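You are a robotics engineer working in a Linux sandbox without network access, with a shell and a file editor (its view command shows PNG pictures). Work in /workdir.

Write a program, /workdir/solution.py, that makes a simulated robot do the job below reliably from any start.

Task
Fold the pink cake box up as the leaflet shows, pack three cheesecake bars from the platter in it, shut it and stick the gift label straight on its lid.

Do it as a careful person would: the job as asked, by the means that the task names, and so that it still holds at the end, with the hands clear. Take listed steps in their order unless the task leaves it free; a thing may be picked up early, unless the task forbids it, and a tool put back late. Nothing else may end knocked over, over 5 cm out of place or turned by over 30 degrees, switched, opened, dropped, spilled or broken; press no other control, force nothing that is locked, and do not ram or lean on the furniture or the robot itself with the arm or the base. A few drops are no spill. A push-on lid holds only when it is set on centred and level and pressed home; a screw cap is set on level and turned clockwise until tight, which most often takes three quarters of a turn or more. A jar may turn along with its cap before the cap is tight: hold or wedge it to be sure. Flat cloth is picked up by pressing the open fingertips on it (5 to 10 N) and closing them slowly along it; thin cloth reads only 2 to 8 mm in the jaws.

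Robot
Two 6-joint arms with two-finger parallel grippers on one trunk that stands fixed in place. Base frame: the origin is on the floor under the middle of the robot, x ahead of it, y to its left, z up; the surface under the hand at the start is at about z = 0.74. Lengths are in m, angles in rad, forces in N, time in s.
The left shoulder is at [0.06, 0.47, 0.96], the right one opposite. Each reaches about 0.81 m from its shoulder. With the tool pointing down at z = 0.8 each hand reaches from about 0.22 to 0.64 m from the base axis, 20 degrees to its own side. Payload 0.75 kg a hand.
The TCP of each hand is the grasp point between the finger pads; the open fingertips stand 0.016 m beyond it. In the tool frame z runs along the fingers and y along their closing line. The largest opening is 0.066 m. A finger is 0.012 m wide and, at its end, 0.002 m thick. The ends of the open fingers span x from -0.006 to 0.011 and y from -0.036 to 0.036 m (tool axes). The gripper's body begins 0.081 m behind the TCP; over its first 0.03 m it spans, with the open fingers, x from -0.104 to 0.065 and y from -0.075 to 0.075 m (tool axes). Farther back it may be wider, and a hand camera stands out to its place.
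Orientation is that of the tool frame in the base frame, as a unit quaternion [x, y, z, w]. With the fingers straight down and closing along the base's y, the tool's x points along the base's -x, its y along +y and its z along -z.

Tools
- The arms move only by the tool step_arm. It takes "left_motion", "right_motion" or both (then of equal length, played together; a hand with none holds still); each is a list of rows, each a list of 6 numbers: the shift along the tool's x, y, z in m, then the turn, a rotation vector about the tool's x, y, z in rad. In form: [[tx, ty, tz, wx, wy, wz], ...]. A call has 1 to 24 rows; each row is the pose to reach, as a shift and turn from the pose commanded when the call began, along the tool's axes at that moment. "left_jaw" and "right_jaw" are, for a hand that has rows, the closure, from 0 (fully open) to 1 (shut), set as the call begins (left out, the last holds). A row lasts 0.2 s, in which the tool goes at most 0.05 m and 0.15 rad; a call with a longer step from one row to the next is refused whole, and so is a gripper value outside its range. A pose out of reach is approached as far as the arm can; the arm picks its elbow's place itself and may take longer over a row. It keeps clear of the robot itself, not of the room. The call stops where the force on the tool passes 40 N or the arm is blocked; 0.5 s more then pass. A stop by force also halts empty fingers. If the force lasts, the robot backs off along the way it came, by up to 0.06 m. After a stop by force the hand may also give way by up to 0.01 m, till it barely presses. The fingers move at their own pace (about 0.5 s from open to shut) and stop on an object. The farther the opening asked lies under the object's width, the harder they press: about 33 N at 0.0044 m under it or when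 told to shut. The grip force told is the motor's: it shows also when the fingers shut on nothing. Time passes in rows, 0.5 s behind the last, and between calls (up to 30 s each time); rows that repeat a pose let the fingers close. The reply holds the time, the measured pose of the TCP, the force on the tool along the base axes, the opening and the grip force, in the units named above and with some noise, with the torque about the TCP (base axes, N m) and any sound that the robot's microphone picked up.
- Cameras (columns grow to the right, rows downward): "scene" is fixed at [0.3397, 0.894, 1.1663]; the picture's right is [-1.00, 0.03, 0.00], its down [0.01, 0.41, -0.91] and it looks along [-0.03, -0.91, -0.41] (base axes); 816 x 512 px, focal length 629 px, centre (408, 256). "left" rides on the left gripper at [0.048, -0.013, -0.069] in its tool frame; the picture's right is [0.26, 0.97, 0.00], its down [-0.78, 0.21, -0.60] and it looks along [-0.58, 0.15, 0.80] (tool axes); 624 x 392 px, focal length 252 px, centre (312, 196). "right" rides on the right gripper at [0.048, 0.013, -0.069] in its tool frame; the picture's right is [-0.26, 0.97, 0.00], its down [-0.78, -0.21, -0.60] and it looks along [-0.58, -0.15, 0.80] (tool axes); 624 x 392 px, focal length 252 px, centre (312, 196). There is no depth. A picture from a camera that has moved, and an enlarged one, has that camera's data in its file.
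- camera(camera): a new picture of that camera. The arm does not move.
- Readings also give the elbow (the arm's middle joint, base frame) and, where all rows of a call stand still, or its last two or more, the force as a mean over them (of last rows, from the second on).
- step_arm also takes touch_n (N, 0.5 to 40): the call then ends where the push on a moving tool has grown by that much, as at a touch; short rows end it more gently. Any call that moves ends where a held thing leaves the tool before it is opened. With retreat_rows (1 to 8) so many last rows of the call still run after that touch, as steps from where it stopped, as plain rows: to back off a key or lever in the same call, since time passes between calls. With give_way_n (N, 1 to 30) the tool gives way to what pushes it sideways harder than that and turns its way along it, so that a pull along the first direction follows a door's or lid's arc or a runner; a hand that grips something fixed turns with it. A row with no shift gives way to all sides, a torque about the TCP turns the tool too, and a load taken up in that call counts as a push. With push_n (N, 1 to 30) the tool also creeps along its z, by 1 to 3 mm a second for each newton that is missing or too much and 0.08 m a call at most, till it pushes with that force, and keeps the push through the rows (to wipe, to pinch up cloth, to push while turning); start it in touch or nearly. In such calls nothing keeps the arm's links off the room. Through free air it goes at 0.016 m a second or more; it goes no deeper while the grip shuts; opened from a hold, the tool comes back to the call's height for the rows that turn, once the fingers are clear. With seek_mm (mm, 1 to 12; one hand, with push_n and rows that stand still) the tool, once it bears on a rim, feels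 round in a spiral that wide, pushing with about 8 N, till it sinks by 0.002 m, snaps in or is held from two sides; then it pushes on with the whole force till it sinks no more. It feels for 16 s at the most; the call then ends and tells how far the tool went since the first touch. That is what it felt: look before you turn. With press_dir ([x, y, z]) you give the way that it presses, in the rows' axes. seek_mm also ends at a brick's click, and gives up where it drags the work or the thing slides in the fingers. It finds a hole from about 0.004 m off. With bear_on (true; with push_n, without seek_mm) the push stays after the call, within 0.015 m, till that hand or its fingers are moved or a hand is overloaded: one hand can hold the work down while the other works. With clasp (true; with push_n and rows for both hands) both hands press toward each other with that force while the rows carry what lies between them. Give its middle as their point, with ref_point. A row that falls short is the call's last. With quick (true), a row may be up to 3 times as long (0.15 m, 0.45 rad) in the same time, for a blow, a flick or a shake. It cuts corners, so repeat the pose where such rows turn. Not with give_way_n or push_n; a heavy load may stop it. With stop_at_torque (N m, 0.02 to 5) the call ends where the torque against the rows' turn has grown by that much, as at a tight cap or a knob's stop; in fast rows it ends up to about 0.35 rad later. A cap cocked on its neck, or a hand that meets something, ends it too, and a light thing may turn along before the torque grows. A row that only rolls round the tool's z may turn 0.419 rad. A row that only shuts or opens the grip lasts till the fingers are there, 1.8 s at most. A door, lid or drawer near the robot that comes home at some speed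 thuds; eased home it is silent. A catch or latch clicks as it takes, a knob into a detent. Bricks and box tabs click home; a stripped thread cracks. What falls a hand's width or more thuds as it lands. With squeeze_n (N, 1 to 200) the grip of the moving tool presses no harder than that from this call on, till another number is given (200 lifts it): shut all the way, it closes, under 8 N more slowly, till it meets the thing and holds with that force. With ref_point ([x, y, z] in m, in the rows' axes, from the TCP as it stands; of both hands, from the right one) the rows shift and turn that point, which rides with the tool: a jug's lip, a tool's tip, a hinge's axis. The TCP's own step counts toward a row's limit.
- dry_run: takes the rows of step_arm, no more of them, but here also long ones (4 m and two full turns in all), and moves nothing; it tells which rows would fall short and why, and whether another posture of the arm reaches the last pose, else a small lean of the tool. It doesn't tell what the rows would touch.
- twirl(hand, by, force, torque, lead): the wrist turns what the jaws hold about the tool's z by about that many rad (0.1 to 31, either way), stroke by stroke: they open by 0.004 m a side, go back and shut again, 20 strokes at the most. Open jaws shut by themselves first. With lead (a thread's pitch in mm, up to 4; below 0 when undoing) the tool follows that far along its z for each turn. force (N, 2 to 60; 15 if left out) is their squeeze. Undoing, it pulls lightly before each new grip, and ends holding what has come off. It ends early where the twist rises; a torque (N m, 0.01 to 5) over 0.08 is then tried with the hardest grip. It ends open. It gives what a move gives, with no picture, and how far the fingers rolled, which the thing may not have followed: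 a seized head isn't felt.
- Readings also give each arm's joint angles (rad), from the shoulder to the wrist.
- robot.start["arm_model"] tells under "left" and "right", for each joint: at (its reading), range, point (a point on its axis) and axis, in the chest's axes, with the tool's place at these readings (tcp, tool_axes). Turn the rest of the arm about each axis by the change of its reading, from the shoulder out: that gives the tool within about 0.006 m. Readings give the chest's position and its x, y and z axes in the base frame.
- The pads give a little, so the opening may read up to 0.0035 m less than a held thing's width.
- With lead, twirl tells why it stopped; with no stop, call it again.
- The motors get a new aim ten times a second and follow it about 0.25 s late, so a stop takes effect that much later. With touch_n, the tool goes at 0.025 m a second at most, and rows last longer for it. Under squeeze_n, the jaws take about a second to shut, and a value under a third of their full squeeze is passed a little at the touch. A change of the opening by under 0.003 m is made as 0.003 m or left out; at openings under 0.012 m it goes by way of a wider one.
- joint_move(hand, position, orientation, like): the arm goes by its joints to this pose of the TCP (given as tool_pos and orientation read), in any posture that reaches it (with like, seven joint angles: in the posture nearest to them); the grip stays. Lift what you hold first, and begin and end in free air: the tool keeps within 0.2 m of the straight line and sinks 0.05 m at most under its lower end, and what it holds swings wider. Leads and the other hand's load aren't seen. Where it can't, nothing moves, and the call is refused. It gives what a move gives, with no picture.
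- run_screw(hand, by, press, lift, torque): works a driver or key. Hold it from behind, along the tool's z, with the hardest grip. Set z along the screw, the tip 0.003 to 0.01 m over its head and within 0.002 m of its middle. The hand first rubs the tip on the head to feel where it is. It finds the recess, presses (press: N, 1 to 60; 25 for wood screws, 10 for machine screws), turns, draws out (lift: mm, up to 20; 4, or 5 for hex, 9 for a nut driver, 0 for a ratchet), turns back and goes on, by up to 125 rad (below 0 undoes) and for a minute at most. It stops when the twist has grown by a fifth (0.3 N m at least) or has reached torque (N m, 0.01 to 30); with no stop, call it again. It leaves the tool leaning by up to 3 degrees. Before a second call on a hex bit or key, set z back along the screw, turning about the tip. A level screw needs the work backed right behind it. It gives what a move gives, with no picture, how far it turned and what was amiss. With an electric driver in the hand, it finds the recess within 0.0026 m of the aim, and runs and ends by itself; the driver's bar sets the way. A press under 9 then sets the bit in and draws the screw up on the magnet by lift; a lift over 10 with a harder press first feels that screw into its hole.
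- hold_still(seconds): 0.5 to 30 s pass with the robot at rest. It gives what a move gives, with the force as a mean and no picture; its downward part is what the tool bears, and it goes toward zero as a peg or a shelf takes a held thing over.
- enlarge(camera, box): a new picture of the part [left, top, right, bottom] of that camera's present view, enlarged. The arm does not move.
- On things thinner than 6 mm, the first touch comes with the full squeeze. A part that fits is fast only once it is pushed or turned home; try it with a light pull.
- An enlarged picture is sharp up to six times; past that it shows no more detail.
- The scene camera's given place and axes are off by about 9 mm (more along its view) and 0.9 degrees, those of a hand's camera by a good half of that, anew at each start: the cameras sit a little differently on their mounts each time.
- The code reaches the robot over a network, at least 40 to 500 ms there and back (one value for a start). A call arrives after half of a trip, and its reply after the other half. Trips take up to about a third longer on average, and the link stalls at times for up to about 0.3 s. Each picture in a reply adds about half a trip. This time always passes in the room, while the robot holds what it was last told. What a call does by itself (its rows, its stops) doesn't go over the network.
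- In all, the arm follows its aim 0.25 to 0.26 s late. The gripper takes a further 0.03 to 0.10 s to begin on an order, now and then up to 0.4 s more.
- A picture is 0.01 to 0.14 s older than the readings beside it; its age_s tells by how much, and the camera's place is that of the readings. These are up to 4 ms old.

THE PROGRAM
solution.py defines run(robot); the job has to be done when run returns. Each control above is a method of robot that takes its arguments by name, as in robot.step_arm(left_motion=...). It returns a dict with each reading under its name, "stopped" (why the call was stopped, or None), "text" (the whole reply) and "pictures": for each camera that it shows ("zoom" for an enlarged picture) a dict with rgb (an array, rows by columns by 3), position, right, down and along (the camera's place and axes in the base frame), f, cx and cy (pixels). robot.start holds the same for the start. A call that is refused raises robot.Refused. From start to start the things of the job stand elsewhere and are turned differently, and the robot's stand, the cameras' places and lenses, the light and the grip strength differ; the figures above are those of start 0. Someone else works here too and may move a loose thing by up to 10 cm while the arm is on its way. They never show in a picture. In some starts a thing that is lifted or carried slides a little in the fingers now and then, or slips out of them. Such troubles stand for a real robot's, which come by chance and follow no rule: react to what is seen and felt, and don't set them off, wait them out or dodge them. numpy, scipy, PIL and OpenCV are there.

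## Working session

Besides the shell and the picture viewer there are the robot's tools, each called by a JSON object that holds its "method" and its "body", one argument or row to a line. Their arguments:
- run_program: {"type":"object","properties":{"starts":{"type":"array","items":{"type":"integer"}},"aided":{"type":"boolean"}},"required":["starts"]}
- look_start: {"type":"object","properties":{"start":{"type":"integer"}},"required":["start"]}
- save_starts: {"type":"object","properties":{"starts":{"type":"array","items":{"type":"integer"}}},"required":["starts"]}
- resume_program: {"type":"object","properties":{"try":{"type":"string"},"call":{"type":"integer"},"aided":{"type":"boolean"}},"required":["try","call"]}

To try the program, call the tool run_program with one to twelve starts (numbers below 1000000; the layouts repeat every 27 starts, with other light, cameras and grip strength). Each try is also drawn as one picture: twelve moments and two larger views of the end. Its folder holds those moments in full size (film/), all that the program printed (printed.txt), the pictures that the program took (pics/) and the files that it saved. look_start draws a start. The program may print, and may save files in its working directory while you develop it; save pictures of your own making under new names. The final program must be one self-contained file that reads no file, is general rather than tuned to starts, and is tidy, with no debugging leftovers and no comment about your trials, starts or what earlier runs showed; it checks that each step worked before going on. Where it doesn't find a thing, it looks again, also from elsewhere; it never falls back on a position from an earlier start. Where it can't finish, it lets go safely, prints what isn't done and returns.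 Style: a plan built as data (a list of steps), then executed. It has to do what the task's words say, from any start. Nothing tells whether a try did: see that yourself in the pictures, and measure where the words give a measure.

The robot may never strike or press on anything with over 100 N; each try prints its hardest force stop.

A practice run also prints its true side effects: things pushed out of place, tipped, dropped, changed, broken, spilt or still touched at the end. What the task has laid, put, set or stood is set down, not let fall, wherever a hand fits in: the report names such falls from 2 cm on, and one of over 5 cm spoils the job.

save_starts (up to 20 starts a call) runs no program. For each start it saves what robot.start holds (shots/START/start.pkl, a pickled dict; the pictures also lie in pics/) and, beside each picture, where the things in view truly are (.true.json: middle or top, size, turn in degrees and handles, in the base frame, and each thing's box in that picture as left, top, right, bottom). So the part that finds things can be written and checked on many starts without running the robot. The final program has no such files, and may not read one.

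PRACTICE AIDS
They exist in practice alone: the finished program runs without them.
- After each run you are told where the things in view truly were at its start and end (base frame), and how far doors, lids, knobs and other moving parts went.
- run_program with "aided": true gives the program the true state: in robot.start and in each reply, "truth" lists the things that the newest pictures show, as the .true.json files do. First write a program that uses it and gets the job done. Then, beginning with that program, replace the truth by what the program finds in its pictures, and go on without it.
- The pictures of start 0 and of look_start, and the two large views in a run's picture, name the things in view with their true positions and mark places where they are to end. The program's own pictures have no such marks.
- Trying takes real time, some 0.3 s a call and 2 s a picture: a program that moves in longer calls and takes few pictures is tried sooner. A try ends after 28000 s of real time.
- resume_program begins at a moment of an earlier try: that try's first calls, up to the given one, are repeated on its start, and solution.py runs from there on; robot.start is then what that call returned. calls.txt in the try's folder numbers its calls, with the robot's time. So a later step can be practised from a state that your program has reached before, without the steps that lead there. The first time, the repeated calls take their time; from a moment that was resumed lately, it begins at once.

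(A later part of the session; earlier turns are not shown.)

{"method": "run_program", "body": {
  "starts": [0,1,2,3,4,5,6,7,8,9,10,11],
  "aided": true
}}

```text
start 0: the program ran to its end; ended at 752 s after 478 calls; force stops 3, the hardest at 53 N; side effects: none; picture: runs/084_start0/film.png
truly, at the start (base frame, m): pink cake box middle [0.252, -0.017, 0.741], turned -99.0 degrees; cheesecake bar middle [0.346, 0.375, 0.758], turned 53.0 degrees; pink cake box inside top [0.255, -0.018, 0.743], turned -99.0 degrees; cheesecake bar middle [0.282, 0.42, 0.758], turned 57.0 degrees; cheesecake bar middle [0.41, 0.33, 0.758], turned 58.0 degrees; gift label middle [0.427, -0.271, 0.815], turned -99.0 degrees; platter middle [0.346, 0.375, 0.743], turned 55.0 degrees; pink cake box left inner wall middle [0.281, 0.175, 0.741], turned to 0.0 degrees (shut 90.0, open 0.0); pink cake box back wall middle [0.339, -0.031, 0.741], turned to -0.0 degrees (shut 90.0, open 0.0); pink cake box left wall top middle [0.276, 0.141, 0.741], turned to 0.0 degrees (shut 90.0, open 0.0); pink cake box right back ear middle [0.319, -0.144, 0.741], turned to 0.0 degrees (shut 90.0, open 0.0); pink cake box right outer wall middle [0.232, -0.14, 0.741], turned to -0.0 degrees (shut 90.0, open 0.0); pink cake box front wall middle [0.165, -0.003, 0.741], turned to -0.0 degrees (shut 90.0, open 0.0); pink cake box lid middle [0.424, -0.044, 0.741], turned to -0.0 degrees (shut 90.0, open 0.0); pink cake box left outer wall middle [0.271, 0.107, 0.741], turned to -0.0 degrees (shut 90.0, open 0.0); pink cake box right wall top middle [0.227, -0.175, 0.741], turned to 0.0 degrees (shut 90.0, open 0.0)
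truly, at the end (base frame, m): pink cake box middle [0.342, 0.0, 0.741], turned -89.0 degrees; cheesecake bar middle [0.346, 0.375, 0.758], turned 53.0 degrees; pink cake box inside top [0.346, 0.0, 0.743], turned -89.0 degrees; cheesecake bar middle [0.282, 0.42, 0.758], turned 57.0 degrees; cheesecake bar middle [0.41, 0.33, 0.758], turned 58.0 degrees; gift label middle [0.427, -0.271, 0.815], turned -99.0 degrees; pink cake box left lid wing middle [0.416, 0.107, 0.858], turned to 0.0 degrees (shut 90.0, open 0.0); pink cake box right lid wing middle [0.42, -0.104, 0.858], turned to 0.1 degrees (shut 90.0, open 0.0); pink cake box left inner wall middle [0.339, 0.192, 0.753], turned to 20.8 degrees (shut 90.0, open 0.0); pink cake box right inner wall middle [0.345, -0.191, 0.754], turned to 22.7 degrees (shut 90.0, open 0.0); pink cake box left wall top middle [0.339, 0.16, 0.742], turned to 0.9 degrees (shut 90.0, open 0.0); pink cake box left front ear middle [0.258, 0.114, 0.758], turned to 0.0 degrees (shut 90.0, open 0.0); platter middle [0.346, 0.375, 0.743], turned 55.0 degrees; pink cake box right wall top middle [0.345, -0.16, 0.742], turned to 1.0 degrees (shut 90.0, open 0.0); pink cake box left back ear middle [0.376, 0.093, 0.775], turned to 84.4 degrees (shut 90.0, open 0.0); pink cake box right front ear middle [0.262, -0.116, 0.758], turned to 0.1 degrees (shut 90.0, open 0.0)
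truly, parts that move: pink cake box left inner wall turns from 90 (shut) to 0 (open) degrees: 0 at the start, 0 to 46.2 on the way, 20.8 at the end; pink cake box back wall turns from 90 (shut) to 0 (open) degrees: -0 at the start, -0.6 to 148.7 on the way, 82.7 at the end; pink cake box left wall top turns from 90 (shut) to 0 (open) degrees: 0 at the start, -1.8 to 2.7 on the way, 0.9 at the end; pink cake box right back ear turns from 90 (shut) to 0 (open) degrees: 0 at the start, -29.2 to 0.2 on the way, -12.5 at the end; pink cake box right outer wall turns from 90 (shut) to 0 (open) degrees: -0 at the start, -0.2 to 0.5 on the way, 0 at the end; pink cake box front wall turns from 90 (shut) to 0 (open) degrees: -0 at the start, -0 to 76 on the way, 33.3 at the end; pink cake box lid turns from 90 (shut) to 0 (open) degrees: -0 at the start, -16.6 to 0.9 on the way, -4.9 at the end; pink cake box left outer wall turns from 90 (shut) to 0 (open) degrees: -0 at the start, -0.2 to 2.1 on the way, -0 at the end
fold the right back ear: a move fell short: stopped in row 4 (right hand): the force on the tool passed its limit at 48 N (the readings are from after the stop); the commanded pose is now the measured one
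fold the right back ear: a move fell short: stopped in row 4 (right hand): the force on the tool passed its limit at 53 N (the readings are from after the stop); the commanded pose is now the measured one
fold the right back ear: a move fell short: stopped in row 4 (right hand): the force on the tool passed its limit at 53 N (the readings are from after the stop); the commanded pose is now the measured one
FAILED 7 fold the right back ear it did not work in 3 tries
END step 7 t=752 real 896 | F=33 B=83 lid=-5 LBE=84 LI=21 RBE=-12 RI=23 | 0.342 0.000 -89 tilt 0

start 1: the program ran to its end; ended at 572 s after 358 calls; force stops 0; side effects: none; picture: runs/084_start1/film.png
truly, at the start (base frame, m): pink cake box middle [0.31, 0.004, 0.741], turned -55.0 degrees; cheesecake bar middle [0.54, 0.376, 0.758], turned 85.0 degrees; pink cake box inside top [0.314, 0.006, 0.743], turned -55.0 degrees; cheesecake bar middle [0.462, 0.379, 0.758], turned 89.0 degrees; cheesecake bar middle [0.618, 0.372, 0.758], turned 90.0 degrees; gift label middle [0.458, -0.262, 0.815], turned -83.0 degrees; pink cake box left lid wing middle [0.394, 0.19, 0.741], turned to 0.0 degrees (shut 90.0, open 0.0); pink cake box left back ear middle [0.316, 0.148, 0.741], turned to 0.0 degrees (shut 90.0, open 0.0); pink cake box front wall middle [0.238, -0.046, 0.741], turned to 0.0 degrees (shut 90.0, open 0.0); pink cake box right front ear middle [0.304, -0.14, 0.741], turned to -0.0 degrees (shut 90.0, open 0.0); pink cake box right outer wall middle [0.381, -0.099, 0.741], turned to -0.0 degrees (shut 90.0, open 0.0); pink cake box lid middle [0.454, 0.103, 0.741], turned to -0.0 degrees (shut 90.0, open 0.0); pink cake box tuck flap middle [0.522, 0.15, 0.741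], turned to -0.0 degrees (shut 90.0, open 0.0); pink cake box right wall top middle [0.401, -0.128, 0.741], turned to 0.0 degrees (shut 90.0, open 0.0); pink cake box back wall middle [0.383, 0.054, 0.741], turned to -0.0 degrees (shut 90.0, open 0.0); pink cake box left front ear middle [0.174, 0.049, 0.741], turned to -0.0 degrees (shut 90.0, open 0.0)
truly, at the end (base frame, m): pink cake box middle [0.314, -0.008, 0.742], turned -84.0 degrees; cheesecake bar middle [0.54, 0.376, 0.758], turned 85.0 degrees; pink cake box inside top [0.318, -0.007, 0.743], turned -84.0 degrees; cheesecake bar middle [0.462, 0.379, 0.758], turned 89.0 degrees; cheesecake bar middle [0.618, 0.372, 0.758], turned 90.0 degrees; gift label middle [0.458, -0.262, 0.815], turned -83.0 degrees; pink cake box right inner wall middle [0.335, -0.198, 0.753], turned to 22.7 degrees (shut 90.0, open 0.0); pink cake box left inner wall middle [0.293, 0.183, 0.754], turned to 22.8 degrees (shut 90.0, open 0.0); pink cake box right wall top middle [0.332, -0.167, 0.742], turned to -1.0 degrees (shut 90.0, open 0.0); pink cake box right front ear middle [0.246, -0.131, 0.759], turned to 0.6 degrees (shut 90.0, open 0.0); pink cake box left wall top middle [0.297, 0.151, 0.742], turned to -0.6 degrees (shut 90.0, open 0.0); pink cake box right outer wall middle [0.328, -0.132, 0.742], turned to 0.1 degrees (shut 90.0, open 0.0); pink cake box left outer wall middle [0.301, 0.117, 0.742], turned to 0.0 degrees (shut 90.0, open 0.0); pink cake box left front ear middle [0.221, 0.098, 0.758], turned to 0.5 degrees (shut 90.0, open 0.0); label feeder middle [0.496, -0.257, 0.777], turned -83.0 degrees; pink cake box right back ear middle [0.413, -0.112, 0.742], turned to 0.4 degrees (shut 90.0, open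 0.0)
truly, parts that move: pink cake box left lid wing turns from 90 (shut) to 0 (open) degrees: 0 at the start, 0 to 0.2 on the way, 0.2 at the end; pink cake box left back ear turns from 90 (shut) to 0 (open) degrees: 0 at the start, 0 to 0.1 on the way, 0.1 at the end; pink cake box front wall turns from 90 (shut) to 0 (open) degrees: 0 at the start, 0 to 80.1 on the way, 34.2 at the end; pink cake box right front ear turns from 90 (shut) to 0 (open) degrees: -0 at the start, -0.4 to 0.8 on the way, 0.6 at the end; pink cake box right outer wall turns from 90 (shut) to 0 (open) degrees: -0 at the start, -0.1 to 0.7 on the way, 0.1 at the end; pink cake box lid turns from 90 (shut) to 0 (open) degrees: -0 at the start, -0.2 to 0.3 on the way, 0.3 at the end; pink cake box tuck flap turns from 90 (shut) to 0 (open) degrees: -0 at the start, -0 to -0 on the way, -0 at the end; pink cake box right wall top turns from 90 (shut) to 0 (open) degrees: 0 at the start, -1.1 to 1.2 on the way, -1 at the end
fold the back wall: a move fell short: out of reach
fold the back wall: a move fell short: out of reach
fold the back wall: a move fell short: out of reach
FAILED 5 fold the back wall it did not work in 3 tries
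END step 5 t=572 real 681 | F=34 LI=23 RI=23 | 0.314 -0.008 -84 tilt 0

start 2: the program ran to its end; ended at 952 s after 524 calls; force stops 3, the hardest at 53 N; side effects: none; picture: runs/084_start2/film.png
truly, at the start (base frame, m): pink cake box middle [0.498, 0.003, 0.741], turned 109.0 degrees; cheesecake bar middle [0.336, 0.481, 0.758], turned -50.0 degrees; pink cake box inside top [0.494, 0.002, 0.743], turned 109.0 degrees; cheesecake bar middle [0.278, 0.428, 0.758], turned -45.0 degrees; cheesecake bar middle [0.394, 0.533, 0.758], turned -46.0 degrees; gift label middle [0.426, -0.362, 0.815], turned -67.0 degrees; label feeder middle [0.461, -0.347, 0.777], turned -67.0 degrees; platter middle [0.336, 0.481, 0.743], turned -48.0 degrees; pink cake box right inner wall middle [0.434, 0.186, 0.741], turned to 0.0 degrees (shut 90.0, open 0.0); lid middle [0.729, -0.445, 0.866], turned -20.0 degrees; pink cake box right wall top middle [0.445, 0.154, 0.741], turned to 0.0 degrees (shut 90.0, open 0.0); pink cake box right outer wall middle [0.457, 0.121, 0.741], turned to -0.0 degrees (shut 90.0, open 0.0); stoneware jar middle [0.729, -0.445, 0.801], turned -20.0 degrees; pink cake box right back ear middle [0.378, 0.083, 0.741], turned to 0.0 degrees (shut 90.0, open 0.0); pink cake box right front ear middle [0.542, 0.14, 0.741], turned to -0.0 degrees (shut 90.0, open 0.0); pink cake box right lid wing middle [0.298, 0.044, 0.741], turned to 0.0 degrees (shut 90.0, open 0.0)
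truly, at the end (base frame, m): pink cake box middle [0.337, -0.044, 0.742], turned -90.0 degrees; cheesecake bar middle [0.336, 0.481, 0.758], turned -50.0 degrees; pink cake box inside top [0.341, -0.044, 0.743], turned -90.0 degrees; cheesecake bar middle [0.278, 0.428, 0.758], turned -45.0 degrees; cheesecake bar middle [0.394, 0.533, 0.758], turned -46.0 degrees; gift label middle [0.426, -0.362, 0.815], turned -68.0 degrees; pink cake box right lid wing middle [0.417, -0.15, 0.857], turned to 0.1 degrees (shut 90.0, open 0.0); pink cake box right inner wall middle [0.337, -0.236, 0.754], turned to 22.0 degrees (shut 90.0, open 0.0); pink cake box right front ear middle [0.256, -0.159, 0.759], turned to 0.0 degrees (shut 90.0, open 0.0); pink cake box right wall top middle [0.337, -0.204, 0.742], turned to 0.9 degrees (shut 90.0, open 0.0); pink cake box tuck flap middle [0.434, -0.044, 0.938], turned to 0.1 degrees (shut 90.0, open 0.0); pink cake box left inner wall middle [0.337, 0.147, 0.755], turned to 23.3 degrees (shut 90.0, open 0.0); pink cake box right back ear middle [0.401, -0.159, 0.771], turned to -3.8 degrees (shut 90.0, open 0.0); pink cake box right outer wall middle [0.337, -0.169, 0.741], turned to 0.0 degrees (shut 90.0, open 0.0); pink cake box left lid wing middle [0.417, 0.061, 0.857], turned to 0.1 degrees (shut 90.0, open 0.0); pink cake box lid middle [0.417, -0.044, 0.857], turned to 0.1 degrees (shut 90.0, open 0.0)
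truly, parts that move: pink cake box right inner wall turns from 90 (shut) to 0 (open) degrees: 0 at the start, -0.1 to 47.1 on the way, 22 at the end; pink cake box right wall top turns from 90 (shut) to 0 (open) degrees: 0 at the start, -1.1 to 1.1 on the way, 0.9 at the end; pink cake box right outer wall turns from 90 (shut) to 0 (open) degrees: -0 at the start, -0.1 to 0.5 on the way, 0 at the end; pink cake box right back ear turns from 90 (shut) to 0 (open) degrees: 0 at the start, -16.7 to 0.3 on the way, -3.8 at the end; pink cake box right front ear turns from 90 (shut) to 0 (open) degrees: -0 at the start, -0 to 0.1 on the way, 0 at the end; pink cake box right lid wing turns from 90 (shut) to 0 (open) degrees: 0 at the start, 0 to 0.3 on the way, 0.1 at the end; pink cake box left lid wing turns from 90 (shut) to 0 (open) degrees: 0 at the start, 0 to 0.1 on the way, 0.1 at the end; pink cake box tuck flap turns from 90 (shut) to 0 (open) degrees: -0 at the start, -0 to 0.2 on the way, 0.1 at the end
fold the right back ear: a move fell short: stopped in row 4 (right hand): the force on the tool passed its limit at 50 N (the readings are from after the stop); the commanded pose is now the measured one
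fold the right back ear: a move fell short: stopped in row 4 (right hand): the force on the tool passed its limit at 53 N (the readings are from after the stop); the commanded pose is now the measured one
fold the right back ear: a move fell short: stopped in row 4 (right hand): the force on the tool passed its limit at 52 N (the readings are from after the stop); the commanded pose is now the measured one
FAILED 7 fold the right back ear it did not work in 3 tries
END step 7 t=952 real 1089 | F=35 B=78 LBE=84 LI=23 RBE=-4 RI=22 | 0.337 -0.044 -90 tilt 0

start 3: the program ran to its end; ended at 1261 s after 908 calls; force stops 0; side effects: none; picture: runs/084_start3/film.png
truly, at the start (base frame, m): pink cake box middle [0.36, -0.051, 0.741], turned -117.0 degrees; cheesecake bar middle [0.347, 0.299, 0.758], turned 162.0 degrees; pink cake box inside top [0.363, -0.053, 0.743], turned -117.0 degrees; cheesecake bar middle [0.4, 0.446, 0.758], turned 163.0 degrees; cheesecake bar middle [0.373, 0.372, 0.758], turned 158.0 degrees; gift label middle [0.426, -0.352, 0.815], turned -114.0 degrees; pink cake box front wall middle [0.282, -0.011, 0.741], turned to 0.0 degrees (shut 90.0, open 0.0); pink cake box back wall middle [0.438, -0.091, 0.741], turned to -0.0 degrees (shut 90.0, open 0.0); pink cake box right outer wall middle [0.303, -0.162, 0.741], turned to -0.0 degrees (shut 90.0, open 0.0); pink cake box right front ear middle [0.23, -0.114, 0.741], turned to -0.0 degrees (shut 90.0, open 0.0); pink cake box right back ear middle [0.384, -0.193, 0.741], turned to 0.0 degrees (shut 90.0, open 0.0); pink cake box right wall top middle [0.287, -0.193, 0.741], turned to 0.0 degrees (shut 90.0, open 0.0); pink cake box left outer wall middle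 [0.417, 0.06, 0.741], turned to -0.0 degrees (shut 90.0, open 0.0); pink cake box left front ear middle [0.335, 0.091, 0.741], turned to -0.0 degrees (shut 90.0, open 0.0); pink cake box left back ear middle [0.489, 0.012, 0.741], turned to 0.0 degrees (shut 90.0, open 0.0); pink cake box right inner wall middle [0.271, -0.224, 0.741], turned to 0.0 degrees (shut 90.0, open 0.0)
truly, at the end (base frame, m): pink cake box middle [0.335, -0.03, 0.741], turned -86.0 degrees; cheesecake bar middle [0.347, 0.299, 0.758], turned 162.0 degrees; pink cake box inside top [0.339, -0.03, 0.743], turned -86.0 degrees; cheesecake bar middle [0.4, 0.446, 0.758], turned 163.0 degrees; cheesecake bar middle [0.373, 0.372, 0.758], turned 158.0 degrees; gift label middle [0.426, -0.352, 0.815], turned -114.0 degrees; pink cake box right lid wing middle [0.405, -0.131, 0.86], turned to 0.0 degrees (shut 90.0, open 0.0); pink cake box left lid wing middle [0.392, 0.079, 0.86], turned to 0.0 degrees (shut 90.0, open 0.0); pink cake box right inner wall middle [0.348, -0.221, 0.754], turned to 21.9 degrees (shut 90.0, open 0.0); pink cake box right front ear middle [0.309, -0.123, 0.772], turned to 87.6 degrees (shut 90.0, open 0.0); pink cake box right wall top middle [0.346, -0.189, 0.742], turned to 0.7 degrees (shut 90.0, open 0.0); pink cake box tuck flap middle [0.406, -0.025, 0.942], turned to -0.0 degrees (shut 90.0, open 0.0); pink cake box right back ear middle [0.374, -0.12, 0.772], turned to 83.5 degrees (shut 90.0, open 0.0); pink cake box right outer wall middle [0.343, -0.155, 0.742], turned to 0.4 degrees (shut 90.0, open 0.0); pink cake box left wall top middle [0.33, 0.06, 0.805], turned to 86.4 degrees (shut 90.0, open 0.0); platter middle [0.373, 0.372, 0.743], turned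 160.0 degrees
truly, parts that move: pink cake box front wall turns from 90 (shut) to 0 (open) degrees: 0 at the start, 0 to 150.6 on the way, 88.7 at the end; pink cake box back wall turns from 90 (shut) to 0 (open) degrees: -0 at the start, -0.5 to 149.2 on the way, 88.5 at the end; pink cake box right outer wall turns from 90 (shut) to 0 (open) degrees: -0 at the start, -0.1 to 0.6 on the way, 0.4 at the end; pink cake box right front ear turns from 90 (shut) to 0 (open) degrees: -0 at the start, -36.6 to 148.6 on the way, 87.6 at the end; pink cake box right back ear turns from 90 (shut) to 0 (open) degrees: 0 at the start, -31.1 to 141.9 on the way, 83.5 at the end; pink cake box right wall top turns from 90 (shut) to 0 (open) degrees: 0 at the start, -0.9 to 1.9 on the way, 0.7 at the end; pink cake box left outer wall turns from 90 (shut) to 0 (open) degrees: -0 at the start, -0.1 to 90.4 on the way, 89.6 at the end; pink cake box left front ear turns from 90 (shut) to 0 (open) degrees: -0 at the start, -16.9 to 145.4 on the way, 89.5 at the end
latch the left wall: the tabs did not click
latch the left wall: the tabs did not click
latch the left wall: the tabs did not click
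FAILED 12 latch the left wall it did not work in 3 tries
END step 12 t=1261 real 1816 | F=89 B=88 lid=-4 LFE=90 LBE=90 LO=90 LT=86 LI=93 RFE=88 RBE=84 RI=22 | 0.335 -0.030 -86 tilt 0

start 4: the program ran to its end; ended at 2063 s after 1350 calls; force stops 0; side effects: none; picture: runs/084_start4/film.png
truly, at the start (base frame, m): pink cake box middle [0.392, 0.091, 0.741], turned 64.0 degrees; cheesecake bar middle [0.376, 0.536, 0.758], turned 158.0 degrees; pink cake box inside top [0.389, 0.093, 0.743], turned 64.0 degrees; cheesecake bar middle [0.343, 0.466, 0.758], turned 153.0 degrees; cheesecake bar middle [0.309, 0.395, 0.758], turned 157.0 degrees; gift label middle [0.482, -0.27, 0.815], turned -87.0 degrees; pink cake box left back ear middle [0.264, 0.025, 0.741], turned to 0.0 degrees (shut 90.0, open 0.0); pink cake box left outer wall middle [0.338, -0.022, 0.741], turned to -0.0 degrees (shut 90.0, open 0.0); pink cake box back wall middle [0.313, 0.129, 0.741], turned to -0.0 degrees (shut 90.0, open 0.0); pink cake box left wall top middle [0.323, -0.053, 0.741], turned to 0.0 degrees (shut 90.0, open 0.0); pink cake box left lid wing middle [0.189, 0.072, 0.741], turned to 0.0 degrees (shut 90.0, open 0.0); pink cake box left inner wall middle [0.308, -0.084, 0.741], turned to 0.0 degrees (shut 90.0, open 0.0); pink cake box lid middle [0.235, 0.167, 0.741], turned to -0.0 degrees (shut 90.0, open 0.0); pink cake box left front ear middle [0.421, -0.05, 0.741], turned to -0.0 degrees (shut 90.0, open 0.0); pink cake box front wall middle [0.471, 0.053, 0.741], turned to 0.0 degrees (shut 90.0, open 0.0); pink cake box tuck flap middle [0.161, 0.202, 0.741], turned to -0.0 degrees (shut 90.0, open 0.0)
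truly, at the end (base frame, m): gift label middle [0.482, -0.27, 0.815], turned -87.0 degrees; pink cake box left wall top middle [0.413, 0.113, 0.805], turned to 88.4 degrees (shut 90.0, open 0.0); pink cake box left outer wall middle [0.414, 0.117, 0.773], turned to 89.6 degrees (shut 90.0, open 0.0); pink cake box left lid wing middle [0.414, 0.105, 0.78], turned to 89.0 degrees (shut 90.0, open 0.0); pink cake box right wall top middle [0.399, -0.066, 0.805], turned to 86.3 degrees (shut 90.0, open 0.0); pink cake box left inner wall middle [0.413, 0.11, 0.774], turned to 90.9 degrees (shut 90.0, open 0.0); pink cake box right outer wall middle [0.399, -0.07, 0.773], turned to 89.6 degrees (shut 90.0, open 0.0); pink cake box right lid wing middle [0.4, -0.059, 0.78], turned to 89.0 degrees (shut 90.0, open 0.0); pink cake box right inner wall middle [0.399, -0.063, 0.774], turned to 93.0 degrees (shut 90.0, open 0.0); label feeder middle [0.519, -0.268, 0.777], turned -87.0 degrees; pink cake box lid middle [0.406, 0.023, 0.803], turned to 90.5 degrees (shut 90.0, open 0.0); pink cake box front wall middle [0.349, 0.028, 0.773], turned to 89.2 degrees (shut 90.0, open 0.0); platter middle [0.343, 0.466, 0.743], turned 155.0 degrees
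truly, parts that move: pink cake box left back ear turns from 90 (shut) to 0 (open) degrees: 0 at the start, -30.6 to 142.6 on the way, 89.5 at the end; pink cake box left outer wall turns from 90 (shut) to 0 (open) degrees: -0 at the start, -0.1 to 90.4 on the way, 89.6 at the end; pink cake box back wall turns from 90 (shut) to 0 (open) degrees: -0 at the start, -0.4 to 149 on the way, 91.1 at the end; pink cake box left wall top turns from 90 (shut) to 0 (open) degrees: 0 at the start, -2.9 to 88.7 on the way, 88.4 at the end; pink cake box left lid wing turns from 90 (shut) to 0 (open) degrees: 0 at the start, 0 to 161.9 on the way, 89 at the end; pink cake box left inner wall turns from 90 (shut) to 0 (open) degrees: 0 at the start, -0.1 to 106.6 on the way, 90.9 at the end; pink cake box lid turns from 90 (shut) to 0 (open) degrees: -0 at the start, -19.1 to 91.2 on the way, 90.5 at the end; pink cake box left front ear turns from 90 (shut) to 0 (open) degrees: -0 at the start, -15.2 to 145.3 on the way, 89.5 at the end
drawing back: the right arm cannot reach [0.283 0.044 0.982]
stick the label on: the label has been moved
stick the label on: the label has been moved
stick the label on: the label has been moved
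FAILED 24 stick the label on it did not work in 3 tries
END step 24 t=2063 real 3125 | F=89 B=91 lid=90 T=89 LFE=90 LBE=90 LW=89 LO=90 LT=88 LI=91 RFE=90 RBE=90 RW=89 RO=90 RT=86 RI=93 | 0.341 -0.001 -88 tilt 0

start 5: the program ran to its end; ended at 2224 s after 1426 calls; force stops 0; side effects: none; picture: runs/084_start5/film.png
truly, at the start (base frame, m): pink cake box middle [0.286, 0.003, 0.741], turned -90.0 degrees; cheesecake bar middle [0.465, 0.371, 0.758], turned 20.0 degrees; pink cake box inside top [0.29, 0.003, 0.743], turned -90.0 degrees; cheesecake bar middle [0.493, 0.299, 0.758], turned 25.0 degrees; cheesecake bar middle [0.436, 0.444, 0.758], turned 24.0 degrees; gift label middle [0.562, -0.331, 0.815], turned -124.0 degrees; platter middle [0.465, 0.371, 0.743], turned 22.0 degrees; pink cake box right outer wall middle [0.287, -0.122, 0.741], turned to -0.0 degrees (shut 90.0, open 0.0); pink cake box right wall top middle [0.287, -0.157, 0.741], turned to 0.0 degrees (shut 90.0, open 0.0); pink cake box right front ear middle [0.2, -0.112, 0.741], turned to -0.0 degrees (shut 90.0, open 0.0); pink cake box front wall middle [0.199, 0.003, 0.741], turned to -0.0 degrees (shut 90.0, open 0.0); pink cake box right back ear middle [0.373, -0.111, 0.741], turned to 0.0 degrees (shut 90.0, open 0.0); pink cake box back wall middle [0.374, 0.004, 0.741], turned to -0.0 degrees (shut 90.0, open 0.0); pink cake box right inner wall middle [0.287, -0.191, 0.741], turned to 0.0 degrees (shut 90.0, open 0.0); pink cake box right lid wing middle [0.462, -0.101, 0.741], turned to 0.0 degrees (shut 90.0, open 0.0); pink cake box left outer wall middle [0.286, 0.128, 0.741], turned to -0.0 degrees (shut 90.0, open 0.0)
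truly, at the end (base frame, m): gift label middle [0.402, -0.004, 0.804], turned -85.0 degrees; pink cake box left wall top middle [0.389, 0.11, 0.805], turned to 85.8 degrees (shut 90.0, open 0.0); pink cake box left outer wall middle [0.389, 0.114, 0.773], turned to 89.6 degrees (shut 90.0, open 0.0); pink cake box left lid wing middle [0.391, 0.103, 0.779], turned to 89.1 degrees (shut 90.0, open 0.0); pink cake box left inner wall middle [0.39, 0.106, 0.774], turned to 93.5 degrees (shut 90.0, open 0.0); pink cake box right wall top middle [0.405, -0.069, 0.805], turned to 84.9 degrees (shut 90.0, open 0.0); pink cake box right outer wall middle [0.405, -0.073, 0.773], turned to 89.6 degrees (shut 90.0, open 0.0); pink cake box right inner wall middle [0.405, -0.066, 0.774], turned to 94.5 degrees (shut 90.0, open 0.0); pink cake box lid middle [0.397, 0.02, 0.802], turned to 91.3 degrees (shut 90.0, open 0.0); platter middle [0.465, 0.371, 0.743], turned 22.0 degrees; pink cake box front wall middle [0.34, 0.015, 0.773], turned to 89.3 degrees (shut 90.0, open 0.0); pink cake box back wall middle [0.453, 0.025, 0.773], turned to 91.1 degrees (shut 90.0, open 0.0); label feeder middle [0.594, -0.352, 0.777], turned -124.0 degrees
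truly, parts that move: pink cake box right outer wall turns from 90 (shut) to 0 (open) degrees: -0 at the start, -0.1 to 90.4 on the way, 89.6 at the end; pink cake box right wall top turns from 90 (shut) to 0 (open) degrees: 0 at the start, -4 to 86.7 on the way, 84.9 at the end; pink cake box right front ear turns from 90 (shut) to 0 (open) degrees: -0 at the start, -32.4 to 145.3 on the way, 89.5 at the end; pink cake box front wall turns from 90 (shut) to 0 (open) degrees: -0 at the start, -0 to 149.6 on the way, 89.3 at the end; pink cake box right back ear turns from 90 (shut) to 0 (open) degrees: 0 at the start, -26.6 to 140.4 on the way, 89.5 at the end; pink cake box back wall turns from 90 (shut) to 0 (open) degrees: -0 at the start, -0.6 to 147.6 on the way, 91.1 at the end; pink cake box right inner wall turns from 90 (shut) to 0 (open) degrees: 0 at the start, 0 to 107.6 on the way, 94.5 at the end; pink cake box right lid wing turns from 90 (shut) to 0 (open) degrees: 0 at the start, 0 to 158.3 on the way, 89.1 at the end
END step 25 t=2224 real 3275 | F=89 B=91 lid=91 T=88 LFE=90 LBE=90 LW=89 LO=90 LT=86 LI=94 RFE=90 RBE=90 RW=89 RO=90 RT=85 RI=94 | 0.337 -0.001 -92 tilt 0

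start 6: the program ran to its end; ended at 2302 s after 1460 calls; force stops 1, the hardest at 40 N; side effects: none; picture: runs/084_start6/film.png
truly, at the start (base frame, m): pink cake box middle [0.353, 0.017, 0.741], turned -44.0 degrees; cheesecake bar middle [0.64, 0.398, 0.758], turned -65.0 degrees; pink cake box inside top [0.356, 0.02, 0.743], turned -44.0 degrees; cheesecake bar middle [0.568, 0.367, 0.758], turned -69.0 degrees; cheesecake bar middle [0.496, 0.337, 0.758], turned -64.0 degrees; gift label middle [0.418, -0.374, 0.815], turned -85.0 degrees; pink cake box left lid wing middle [0.399, 0.215, 0.741], turned to 0.0 degrees (shut 90.0, open 0.0); pink cake box front wall middle [0.292, -0.046, 0.741], turned to 0.0 degrees (shut 90.0, open 0.0); pink cake box left back ear middle [0.331, 0.159, 0.741], turned to 0.0 degrees (shut 90.0, open 0.0); pink cake box left front ear middle [0.21, 0.034, 0.741], turned to -0.0 degrees (shut 90.0, open 0.0); pink cake box right front ear middle [0.376, -0.126, 0.741], turned to -0.0 degrees (shut 90.0, open 0.0); pink cake box left outer wall middle [0.263, 0.104, 0.741], turned to -0.0 degrees (shut 90.0, open 0.0); pink cake box lid middle [0.474, 0.142, 0.741], turned to -0.0 degrees (shut 90.0, open 0.0); pink cake box right outer wall middle [0.443, -0.07, 0.741], turned to -0.0 degrees (shut 90.0, open 0.0); pink cake box left wall top middle [0.238, 0.128, 0.741], turned to 0.0 degrees (shut 90.0, open 0.0); pink cake box left inner wall middle [0.214, 0.152, 0.741], turned to 0.0 degrees (shut 90.0, open 0.0)
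truly, at the end (base frame, m): gift label middle [0.25, -0.259, 0.932], turned -86.0 degrees; pink cake box left wall top middle [0.389, 0.11, 0.805], turned to 84.2 degrees (shut 90.0, open 0.0); pink cake box left outer wall middle [0.389, 0.113, 0.773], turned to 89.6 degrees (shut 90.0, open 0.0); pink cake box left lid wing middle [0.39, 0.102, 0.78], turned to 89.0 degrees (shut 90.0, open 0.0); pink cake box left inner wall middle [0.389, 0.106, 0.774], turned to 95.1 degrees (shut 90.0, open 0.0); pink cake box right wall top middle [0.409, -0.069, 0.804], turned to 93.0 degrees (shut 90.0, open 0.0); label feeder middle [0.456, -0.37, 0.777], turned -85.0 degrees; pink cake box right outer wall middle [0.41, -0.073, 0.773], turned to 89.6 degrees (shut 90.0, open 0.0); pink cake box right lid wing middle [0.409, -0.062, 0.78], turned to 89.0 degrees (shut 90.0, open 0.0); pink cake box right inner wall middle [0.409, -0.066, 0.773], turned to 86.3 degrees (shut 90.0, open 0.0); pink cake box lid middle [0.4, 0.02, 0.803], turned to 90.2 degrees (shut 90.0, open 0.0); pink cake box tuck flap middle [0.346, 0.014, 0.774], turned to 89.4 degrees (shut 90.0, open 0.0); pink cake box front wall middle [0.343, 0.014, 0.773], turned to 89.3 degrees (shut 90.0, open 0.0); platter middle [0.568, 0.367, 0.743], turned -67.0 degrees
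truly, parts that move: pink cake box left lid wing turns from 90 (shut) to 0 (open) degrees: 0 at the start, -2.3 to 164 on the way, 89 at the end; pink cake box front wall turns from 90 (shut) to 0 (open) degrees: 0 at the start, 0 to 152 on the way, 89.3 at the end; pink cake box left back ear turns from 90 (shut) to 0 (open) degrees: 0 at the start, -27.4 to 142.3 on the way, 89.5 at the end; pink cake box left front ear turns from 90 (shut) to 0 (open) degrees: -0 at the start, -20 to 147 on the way, 89.5 at the end; pink cake box right front ear turns from 90 (shut) to 0 (open) degrees: -0 at the start, -42 to 148.7 on the way, 89.5 at the end; pink cake box left outer wall turns from 90 (shut) to 0 (open) degrees: -0 at the start, -0.1 to 90.4 on the way, 89.6 at the end; pink cake box lid turns from 90 (shut) to 0 (open) degrees: -0 at the start, -14.6 to 91.2 on the way, 90.2 at the end; pink cake box right outer wall turns from 90 (shut) to 0 (open) degrees: -0 at the start, -0.2 to 90.4 on the way, 89.6 at the end
pack the second bar: the bar is not in the jaws
stick the label on: a move fell short: stopped in row 3 (right hand): the force on the tool passed its limit at 40 N (the readings are from after the stop); the commanded pose is now the measured one
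stick the label on: the label is not in sight
stick the label on: the label is not in sight
FAILED 24 stick the label on it did not work in 3 tries
END step 24 t=2302 real 3352 | F=89 B=91 lid=90 T=89 LFE=90 LBE=90 LW=89 LO=90 LT=84 LI=95 RFE=90 RBE=90 RW=89 RO=90 RT=93 RI=86 | 0.335 0.001 -91 tilt 0

start 7: the program ran to its end; ended at 2413 s after 1369 calls; force stops 0; side effects: none; picture: runs/084_start7/film.png
truly, at the start (base frame, m): pink cake box middle [0.34, 0.064, 0.741], turned -84.0 degrees; cheesecake bar middle [0.48, 0.327, 0.758], turned 114.0 degrees; pink cake box inside top [0.344, 0.065, 0.743], turned -84.0 degrees; cheesecake bar middle [0.624, 0.387, 0.758], turned 115.0 degrees; cheesecake bar middle [0.552, 0.357, 0.758], turned 110.0 degrees; gift label middle [0.612, -0.272, 0.815], turned -119.0 degrees; pink cake box left inner wall middle [0.319, 0.257, 0.741], turned to 0.0 degrees (shut 90.0, open 0.0); pink cake box right front ear middle [0.266, -0.059, 0.741], turned to -0.0 degrees (shut 90.0, open 0.0); pink cake box left wall top middle [0.323, 0.223, 0.741], turned to 0.0 degrees (shut 90.0, open 0.0); pink cake box right outer wall middle [0.353, -0.06, 0.741], turned to -0.0 degrees (shut 90.0, open 0.0); pink cake box right wall top middle [0.356, -0.095, 0.741], turned to 0.0 degrees (shut 90.0, open 0.0); pink cake box left back ear middle [0.414, 0.188, 0.741], turned to 0.0 degrees (shut 90.0, open 0.0); pink cake box left outer wall middle [0.326, 0.189, 0.741], turned to -0.0 degrees (shut 90.0, open 0.0); pink cake box right inner wall middle [0.36, -0.129, 0.741], turned to 0.0 degrees (shut 90.0, open 0.0); pink cake box front wall middle [0.252, 0.055, 0.741], turned to -0.0 degrees (shut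 90.0, open 0.0); platter middle [0.552, 0.357, 0.743], turned 112.0 degrees
truly, at the end (base frame, m): gift label middle [0.411, 0.003, 0.804], turned -87.0 degrees; pink cake box left wall top middle [0.401, 0.114, 0.805], turned to 82.6 degrees (shut 90.0, open 0.0); pink cake box left outer wall middle [0.4, 0.117, 0.773], turned to 89.6 degrees (shut 90.0, open 0.0); pink cake box left inner wall middle [0.401, 0.11, 0.774], turned to 96.7 degrees (shut 90.0, open 0.0); pink cake box right wall top middle [0.41, -0.066, 0.805], turned to 85.4 degrees (shut 90.0, open 0.0); pink cake box right outer wall middle [0.41, -0.07, 0.773], turned to 89.6 degrees (shut 90.0, open 0.0); pink cake box right inner wall middle [0.41, -0.062, 0.774], turned to 93.9 degrees (shut 90.0, open 0.0); pink cake box lid middle [0.406, 0.024, 0.802], turned to 91.3 degrees (shut 90.0, open 0.0); pink cake box front wall middle [0.348, 0.021, 0.773], turned to 89.3 degrees (shut 90.0, open 0.0); platter middle [0.552, 0.357, 0.743], turned 112.0 degrees; label feeder middle [0.646, -0.29, 0.777], turned -119.0 degrees
truly, parts that move: pink cake box left inner wall turns from 90 (shut) to 0 (open) degrees: 0 at the start, 0 to 113.1 on the way, 96.7 at the end; pink cake box right front ear turns from 90 (shut) to 0 (open) degrees: -0 at the start, -30.6 to 145.5 on the way, 89.5 at the end; pink cake box left wall top turns from 90 (shut) to 0 (open) degrees: 0 at the start, -4 to 84.4 on the way, 82.6 at the end; pink cake box right outer wall turns from 90 (shut) to 0 (open) degrees: -0 at the start, -0.2 to 90.4 on the way, 89.6 at the end; pink cake box right wall top turns from 90 (shut) to 0 (open) degrees: 0 at the start, -4.1 to 88.3 on the way, 85.4 at the end; pink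 cake box left back ear turns from 90 (shut) to 0 (open) degrees: 0 at the start, -29.1 to 142 on the way, 89.5 at the end; pink cake box left outer wall turns from 90 (shut) to 0 (open) degrees: -0 at the start, -0.2 to 90.4 on the way, 89.6 at the end; pink cake box right inner wall turns from 90 (shut) to 0 (open) degrees: 0 at the start, 0 to 105.6 on the way, 93.9 at the end
END step 25 t=2413 real 3499 | F=89 B=91 lid=91 T=88 LFE=90 LBE=90 LW=89 LO=90 LT=83 LI=97 RFE=90 RBE=90 RW=89 RO=90 RT=85 RI=94 | 0.405 0.024 -87 tilt 0

start 8: the program ran to its end; ended at 2604 s after 1538 calls; force stops 0; side effects: none; picture: runs/084_start8/film.png
truly, at the start (base frame, m): pink cake box middle [0.379, -0.01, 0.741], turned -59.0 degrees; cheesecake bar middle [0.658, 0.396, 0.758], turned 118.0 degrees; pink cake box inside top [0.382, -0.008, 0.743], turned -59.0 degrees; cheesecake bar middle [0.516, 0.332, 0.758], turned 117.0 degrees; cheesecake bar middle [0.587, 0.364, 0.758], turned 113.0 degrees; gift label middle [0.535, -0.344, 0.815], turned -87.0 degrees; pink cake box front wall middle [0.304, -0.056, 0.741], turned to 0.0 degrees (shut 90.0, open 0.0); pink cake box right front ear middle [0.365, -0.153, 0.741], turned to -0.0 degrees (shut 90.0, open 0.0); pink cake box right outer wall middle [0.444, -0.117, 0.741], turned to -0.0 degrees (shut 90.0, open 0.0); pink cake box right wall top middle [0.462, -0.147, 0.741], turned to 0.0 degrees (shut 90.0, open 0.0); pink cake box left front ear middle [0.245, 0.043, 0.741], turned to -0.0 degrees (shut 90.0, open 0.0); pink cake box right inner wall middle [0.48, -0.176, 0.741], turned to 0.0 degrees (shut 90.0, open 0.0); pink cake box back wall middle [0.454, 0.036, 0.741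], turned to -0.0 degrees (shut 90.0, open 0.0); pink cake box right back ear middle [0.513, -0.063, 0.741], turned to 0.0 degrees (shut 90.0, open 0.0); pink cake box left outer wall middle [0.314, 0.097, 0.741], turned to -0.0 degrees (shut 90.0, open 0.0); pink cake box left wall top middle [0.296, 0.127, 0.741], turned to 0.0 degrees (shut 90.0, open 0.0)
truly, at the end (base frame, m): gift label middle [0.412, 0.001, 0.804], turned -88.0 degrees; pink cake box left wall top middle [0.404, 0.11, 0.805], turned to 84.5 degrees (shut 90.0, open 0.0); pink cake box left outer wall middle [0.404, 0.113, 0.773], turned to 89.6 degrees (shut 90.0, open 0.0); pink cake box left lid wing middle [0.406, 0.102, 0.779], turned to 89.1 degrees (shut 90.0, open 0.0); pink cake box left inner wall middle [0.405, 0.106, 0.774], turned to 94.8 degrees (shut 90.0, open 0.0); pink cake box right wall top middle [0.41, -0.07, 0.805], turned to 86.5 degrees (shut 90.0, open 0.0); pink cake box right outer wall middle [0.41, -0.074, 0.773], turned to 89.6 degrees (shut 90.0, open 0.0); pink cake box right lid wing middle [0.411, -0.063, 0.779], turned to 89.1 degrees (shut 90.0, open 0.0); pink cake box right inner wall middle [0.41, -0.067, 0.774], turned to 92.8 degrees (shut 90.0, open 0.0); pink cake box lid middle [0.407, 0.02, 0.802], turned to 91.3 degrees (shut 90.0, open 0.0); pink cake box front wall middle [0.35, 0.018, 0.773], turned to 89.3 degrees (shut 90.0, open 0.0); label feeder middle [0.573, -0.342, 0.777], turned -87.0 degrees; platter middle [0.587, 0.364, 0.743], turned 115.0 degrees
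truly, parts that move: pink cake box front wall turns from 90 (shut) to 0 (open) degrees: 0 at the start, 0 to 153.1 on the way, 89.3 at the end; pink cake box right front ear turns from 90 (shut) to 0 (open) degrees: -0 at the start, -46.5 to 144.4 on the way, 89.5 at the end; pink cake box right outer wall turns from 90 (shut) to 0 (open) degrees: -0 at the start, -0.2 to 90.4 on the way, 89.6 at the end; pink cake box right wall top turns from 90 (shut) to 0 (open) degrees: 0 at the start, -3.7 to 89.7 on the way, 86.5 at the end; pink cake box left front ear turns from 90 (shut) to 0 (open) degrees: -0 at the start, -22.9 to 147.4 on the way, 89.5 at the end; pink cake box right inner wall turns from 90 (shut) to 0 (open) degrees: 0 at the start, -0.3 to 110.9 on the way, 92.8 at the end; pink cake box back wall turns from 90 (shut) to 0 (open) degrees: -0 at the start, -0.5 to 150.4 on the way, 91.1 at the end; pink cake box right back ear turns from 90 (shut) to 0 (open) degrees: 0 at the start, -35.4 to 139.6 on the way, 89.5 at the end
latch the right wall: the right hand missed the card: its jaws read 18.0 mm
latch the right wall: the right hand missed the card: its jaws read 16.4 mm
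END step 25 t=2604 real 3920 | F=89 B=91 lid=91 T=88 LFE=90 LBE=90 LW=89 LO=90 LT=84 LI=95 RFE=90 RBE=90 RW=89 RO=90 RT=86 RI=93 | 0.345 0.003 -88 tilt 0

start 9: the program ran to its end; ended at 755 s after 475 calls; force stops 3, the hardest at 51 N; side effects: none; picture: runs/084_start9/film.png
truly, at the start (base frame, m): pink cake box middle [0.336, 0.188, 0.741], turned -120.0 degrees; cheesecake bar middle [0.443, 0.608, 0.758], turned 154.0 degrees; pink cake box inside top [0.339, 0.186, 0.743], turned -120.0 degrees; cheesecake bar middle [0.368, 0.471, 0.758], turned 153.0 degrees; cheesecake bar middle [0.406, 0.54, 0.758], turned 149.0 degrees; gift label middle [0.431, -0.289, 0.815], turned -83.0 degrees; pink cake box right wall top middle [0.255, 0.05, 0.741], turned to 0.0 degrees (shut 90.0, open 0.0); pink cake box right outer wall middle [0.273, 0.08, 0.741], turned to -0.0 degrees (shut 90.0, open 0.0); pink cake box right inner wall middle [0.238, 0.02, 0.741], turned to 0.0 degrees (shut 90.0, open 0.0); pink cake box right back ear middle [0.352, 0.045, 0.741], turned to 0.0 degrees (shut 90.0, open 0.0); pink cake box right front ear middle [0.203, 0.132, 0.741], turned to -0.0 degrees (shut 90.0, open 0.0); pink cake box right lid wing middle [0.433, 0.008, 0.741], turned to 0.0 degrees (shut 90.0, open 0.0); pink cake box back wall middle [0.412, 0.143, 0.741], turned to -0.0 degrees (shut 90.0, open 0.0); pink cake box front wall middle [0.26, 0.232, 0.741], turned to 0.0 degrees (shut 90.0, open 0.0); pink cake box lid middle [0.486, 0.099, 0.741], turned to -0.0 degrees (shut 90.0, open 0.0); pink cake box left front ear middle [0.319, 0.331, 0.741], turned to -0.0 degrees (shut 90.0, open 0.0)
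truly, at the end (base frame, m): pink cake box middle [0.34, 0.001, 0.741], turned -89.0 degrees; cheesecake bar middle [0.443, 0.608, 0.758], turned 154.0 degrees; pink cake box inside top [0.344, 0.001, 0.743], turned -89.0 degrees; cheesecake bar middle [0.368, 0.471, 0.758], turned 153.0 degrees; cheesecake bar middle [0.406, 0.54, 0.758], turned 149.0 degrees; gift label middle [0.431, -0.289, 0.815], turned -83.0 degrees; pink cake box right lid wing middle [0.419, -0.102, 0.858], turned to 0.0 degrees (shut 90.0, open 0.0); pink cake box left lid wing middle [0.414, 0.108, 0.858], turned to 0.0 degrees (shut 90.0, open 0.0); pink cake box left inner wall middle [0.335, 0.193, 0.753], turned to 20.6 degrees (shut 90.0, open 0.0); pink cake box right inner wall middle [0.344, -0.19, 0.754], turned to 22.0 degrees (shut 90.0, open 0.0); pink cake box left wall top middle [0.336, 0.161, 0.742], turned to 1.1 degrees (shut 90.0, open 0.0); pink cake box right wall top middle [0.343, -0.159, 0.742], turned to 1.1 degrees (shut 90.0, open 0.0); pink cake box right front ear middle [0.261, -0.116, 0.759], turned to 0.0 degrees (shut 90.0, open 0.0); pink cake box left front ear middle [0.256, 0.114, 0.759], turned to 0.0 degrees (shut 90.0, open 0.0); label feeder middle [0.468, -0.284, 0.777], turned -83.0 degrees; pink cake box left back ear middle [0.373, 0.094, 0.775], turned to 84.5 degrees (shut 90.0, open 0.0)
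truly, parts that move: pink cake box right wall top turns from 90 (shut) to 0 (open) degrees: 0 at the start, -0.7 to 3 on the way, 1.1 at the end; pink cake box right outer wall turns from 90 (shut) to 0 (open) degrees: -0 at the start, -0.2 to 0.7 on the way, -0 at the end; pink cake box right inner wall turns from 90 (shut) to 0 (open) degrees: 0 at the start, 0 to 46.4 on the way, 22 at the end; pink cake box right back ear turns from 90 (shut) to 0 (open) degrees: 0 at the start, -28.8 to 0 on the way, -12.1 at the end; pink cake box right front ear turns from 90 (shut) to 0 (open) degrees: -0 at the start, -0 to 0.1 on the way, 0 at the end; pink cake box right lid wing turns from 90 (shut) to 0 (open) degrees: 0 at the start, 0 to 0 on the way, 0 at the end; pink cake box back wall turns from 90 (shut) to 0 (open) degrees: -0 at the start, -0.5 to 148.6 on the way, 82.1 at the end; pink cake box front wall turns from 90 (shut) to 0 (open) degrees: 0 at the start, 0 to 79.1 on the way, 34.5 at the end
drawing back: the right arm cannot reach [0.282 0.041 0.982]
fold the right back ear: a move fell short: stopped in row 4 (right hand): the force on the tool passed its limit at 51 N (the readings are from after the stop); the commanded pose is now the measured one
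fold the right back ear: a move fell short: stopped in row 4 (right hand): the force on the tool passed its limit at 42 N (the readings are from after the stop); the commanded pose is now the measured one
fold the right back ear: a move fell short: stopped in row 4 (right hand): the force on the tool passed its limit at 45 N (the readings are from after the stop); the commanded pose is now the measured one
FAILED 7 fold the right back ear it did not work in 3 tries
END step 7 t=755 real 924 | F=34 B=82 lid=-4 LBE=84 LI=21 RBE=-12 RI=22 | 0.340 0.001 -89 tilt 0

start 10: the program ran to its end; ended at 2480 s after 1597 calls; force stops 0; side effects: none; picture: runs/084_start10/film.png
truly, at the start (base frame, m): pink cake box middle [0.451, -0.049, 0.741], turned 138.0 degrees; cheesecake bar middle [0.457, 0.436, 0.758], turned 138.0 degrees; pink cake box inside top [0.448, -0.052, 0.743], turned 138.0 degrees; cheesecake bar middle [0.347, 0.326, 0.758], turned 137.0 degrees; cheesecake bar middle [0.402, 0.381, 0.758], turned 133.0 degrees; gift label middle [0.288, -0.389, 0.815], turned -75.0 degrees; pink cake box right back ear middle [0.307, -0.037, 0.741], turned to 0.0 degrees (shut 90.0, open 0.0); pink cake box back wall middle [0.392, -0.115, 0.741], turned to -0.0 degrees (shut 90.0, open 0.0); pink cake box right lid wing middle [0.255, -0.109, 0.741], turned to 0.0 degrees (shut 90.0, open 0.0); pink cake box right outer wall middle [0.358, 0.035, 0.741], turned to -0.0 degrees (shut 90.0, open 0.0); pink cake box lid middle [0.334, -0.179, 0.741], turned to -0.0 degrees (shut 90.0, open 0.0); pink cake box right wall top middle [0.332, 0.058, 0.741], turned to 0.0 degrees (shut 90.0, open 0.0); pink cake box right inner wall middle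 [0.306, 0.081, 0.741], turned to 0.0 degrees (shut 90.0, open 0.0); pink cake box left back ear middle [0.478, -0.19, 0.741], turned to 0.0 degrees (shut 90.0, open 0.0); pink cake box right front ear middle [0.423, 0.092, 0.741], turned to -0.0 degrees (shut 90.0, open 0.0); pink cake box tuck flap middle [0.279, -0.24, 0.741], turned to -0.0 degrees (shut 90.0, open 0.0)
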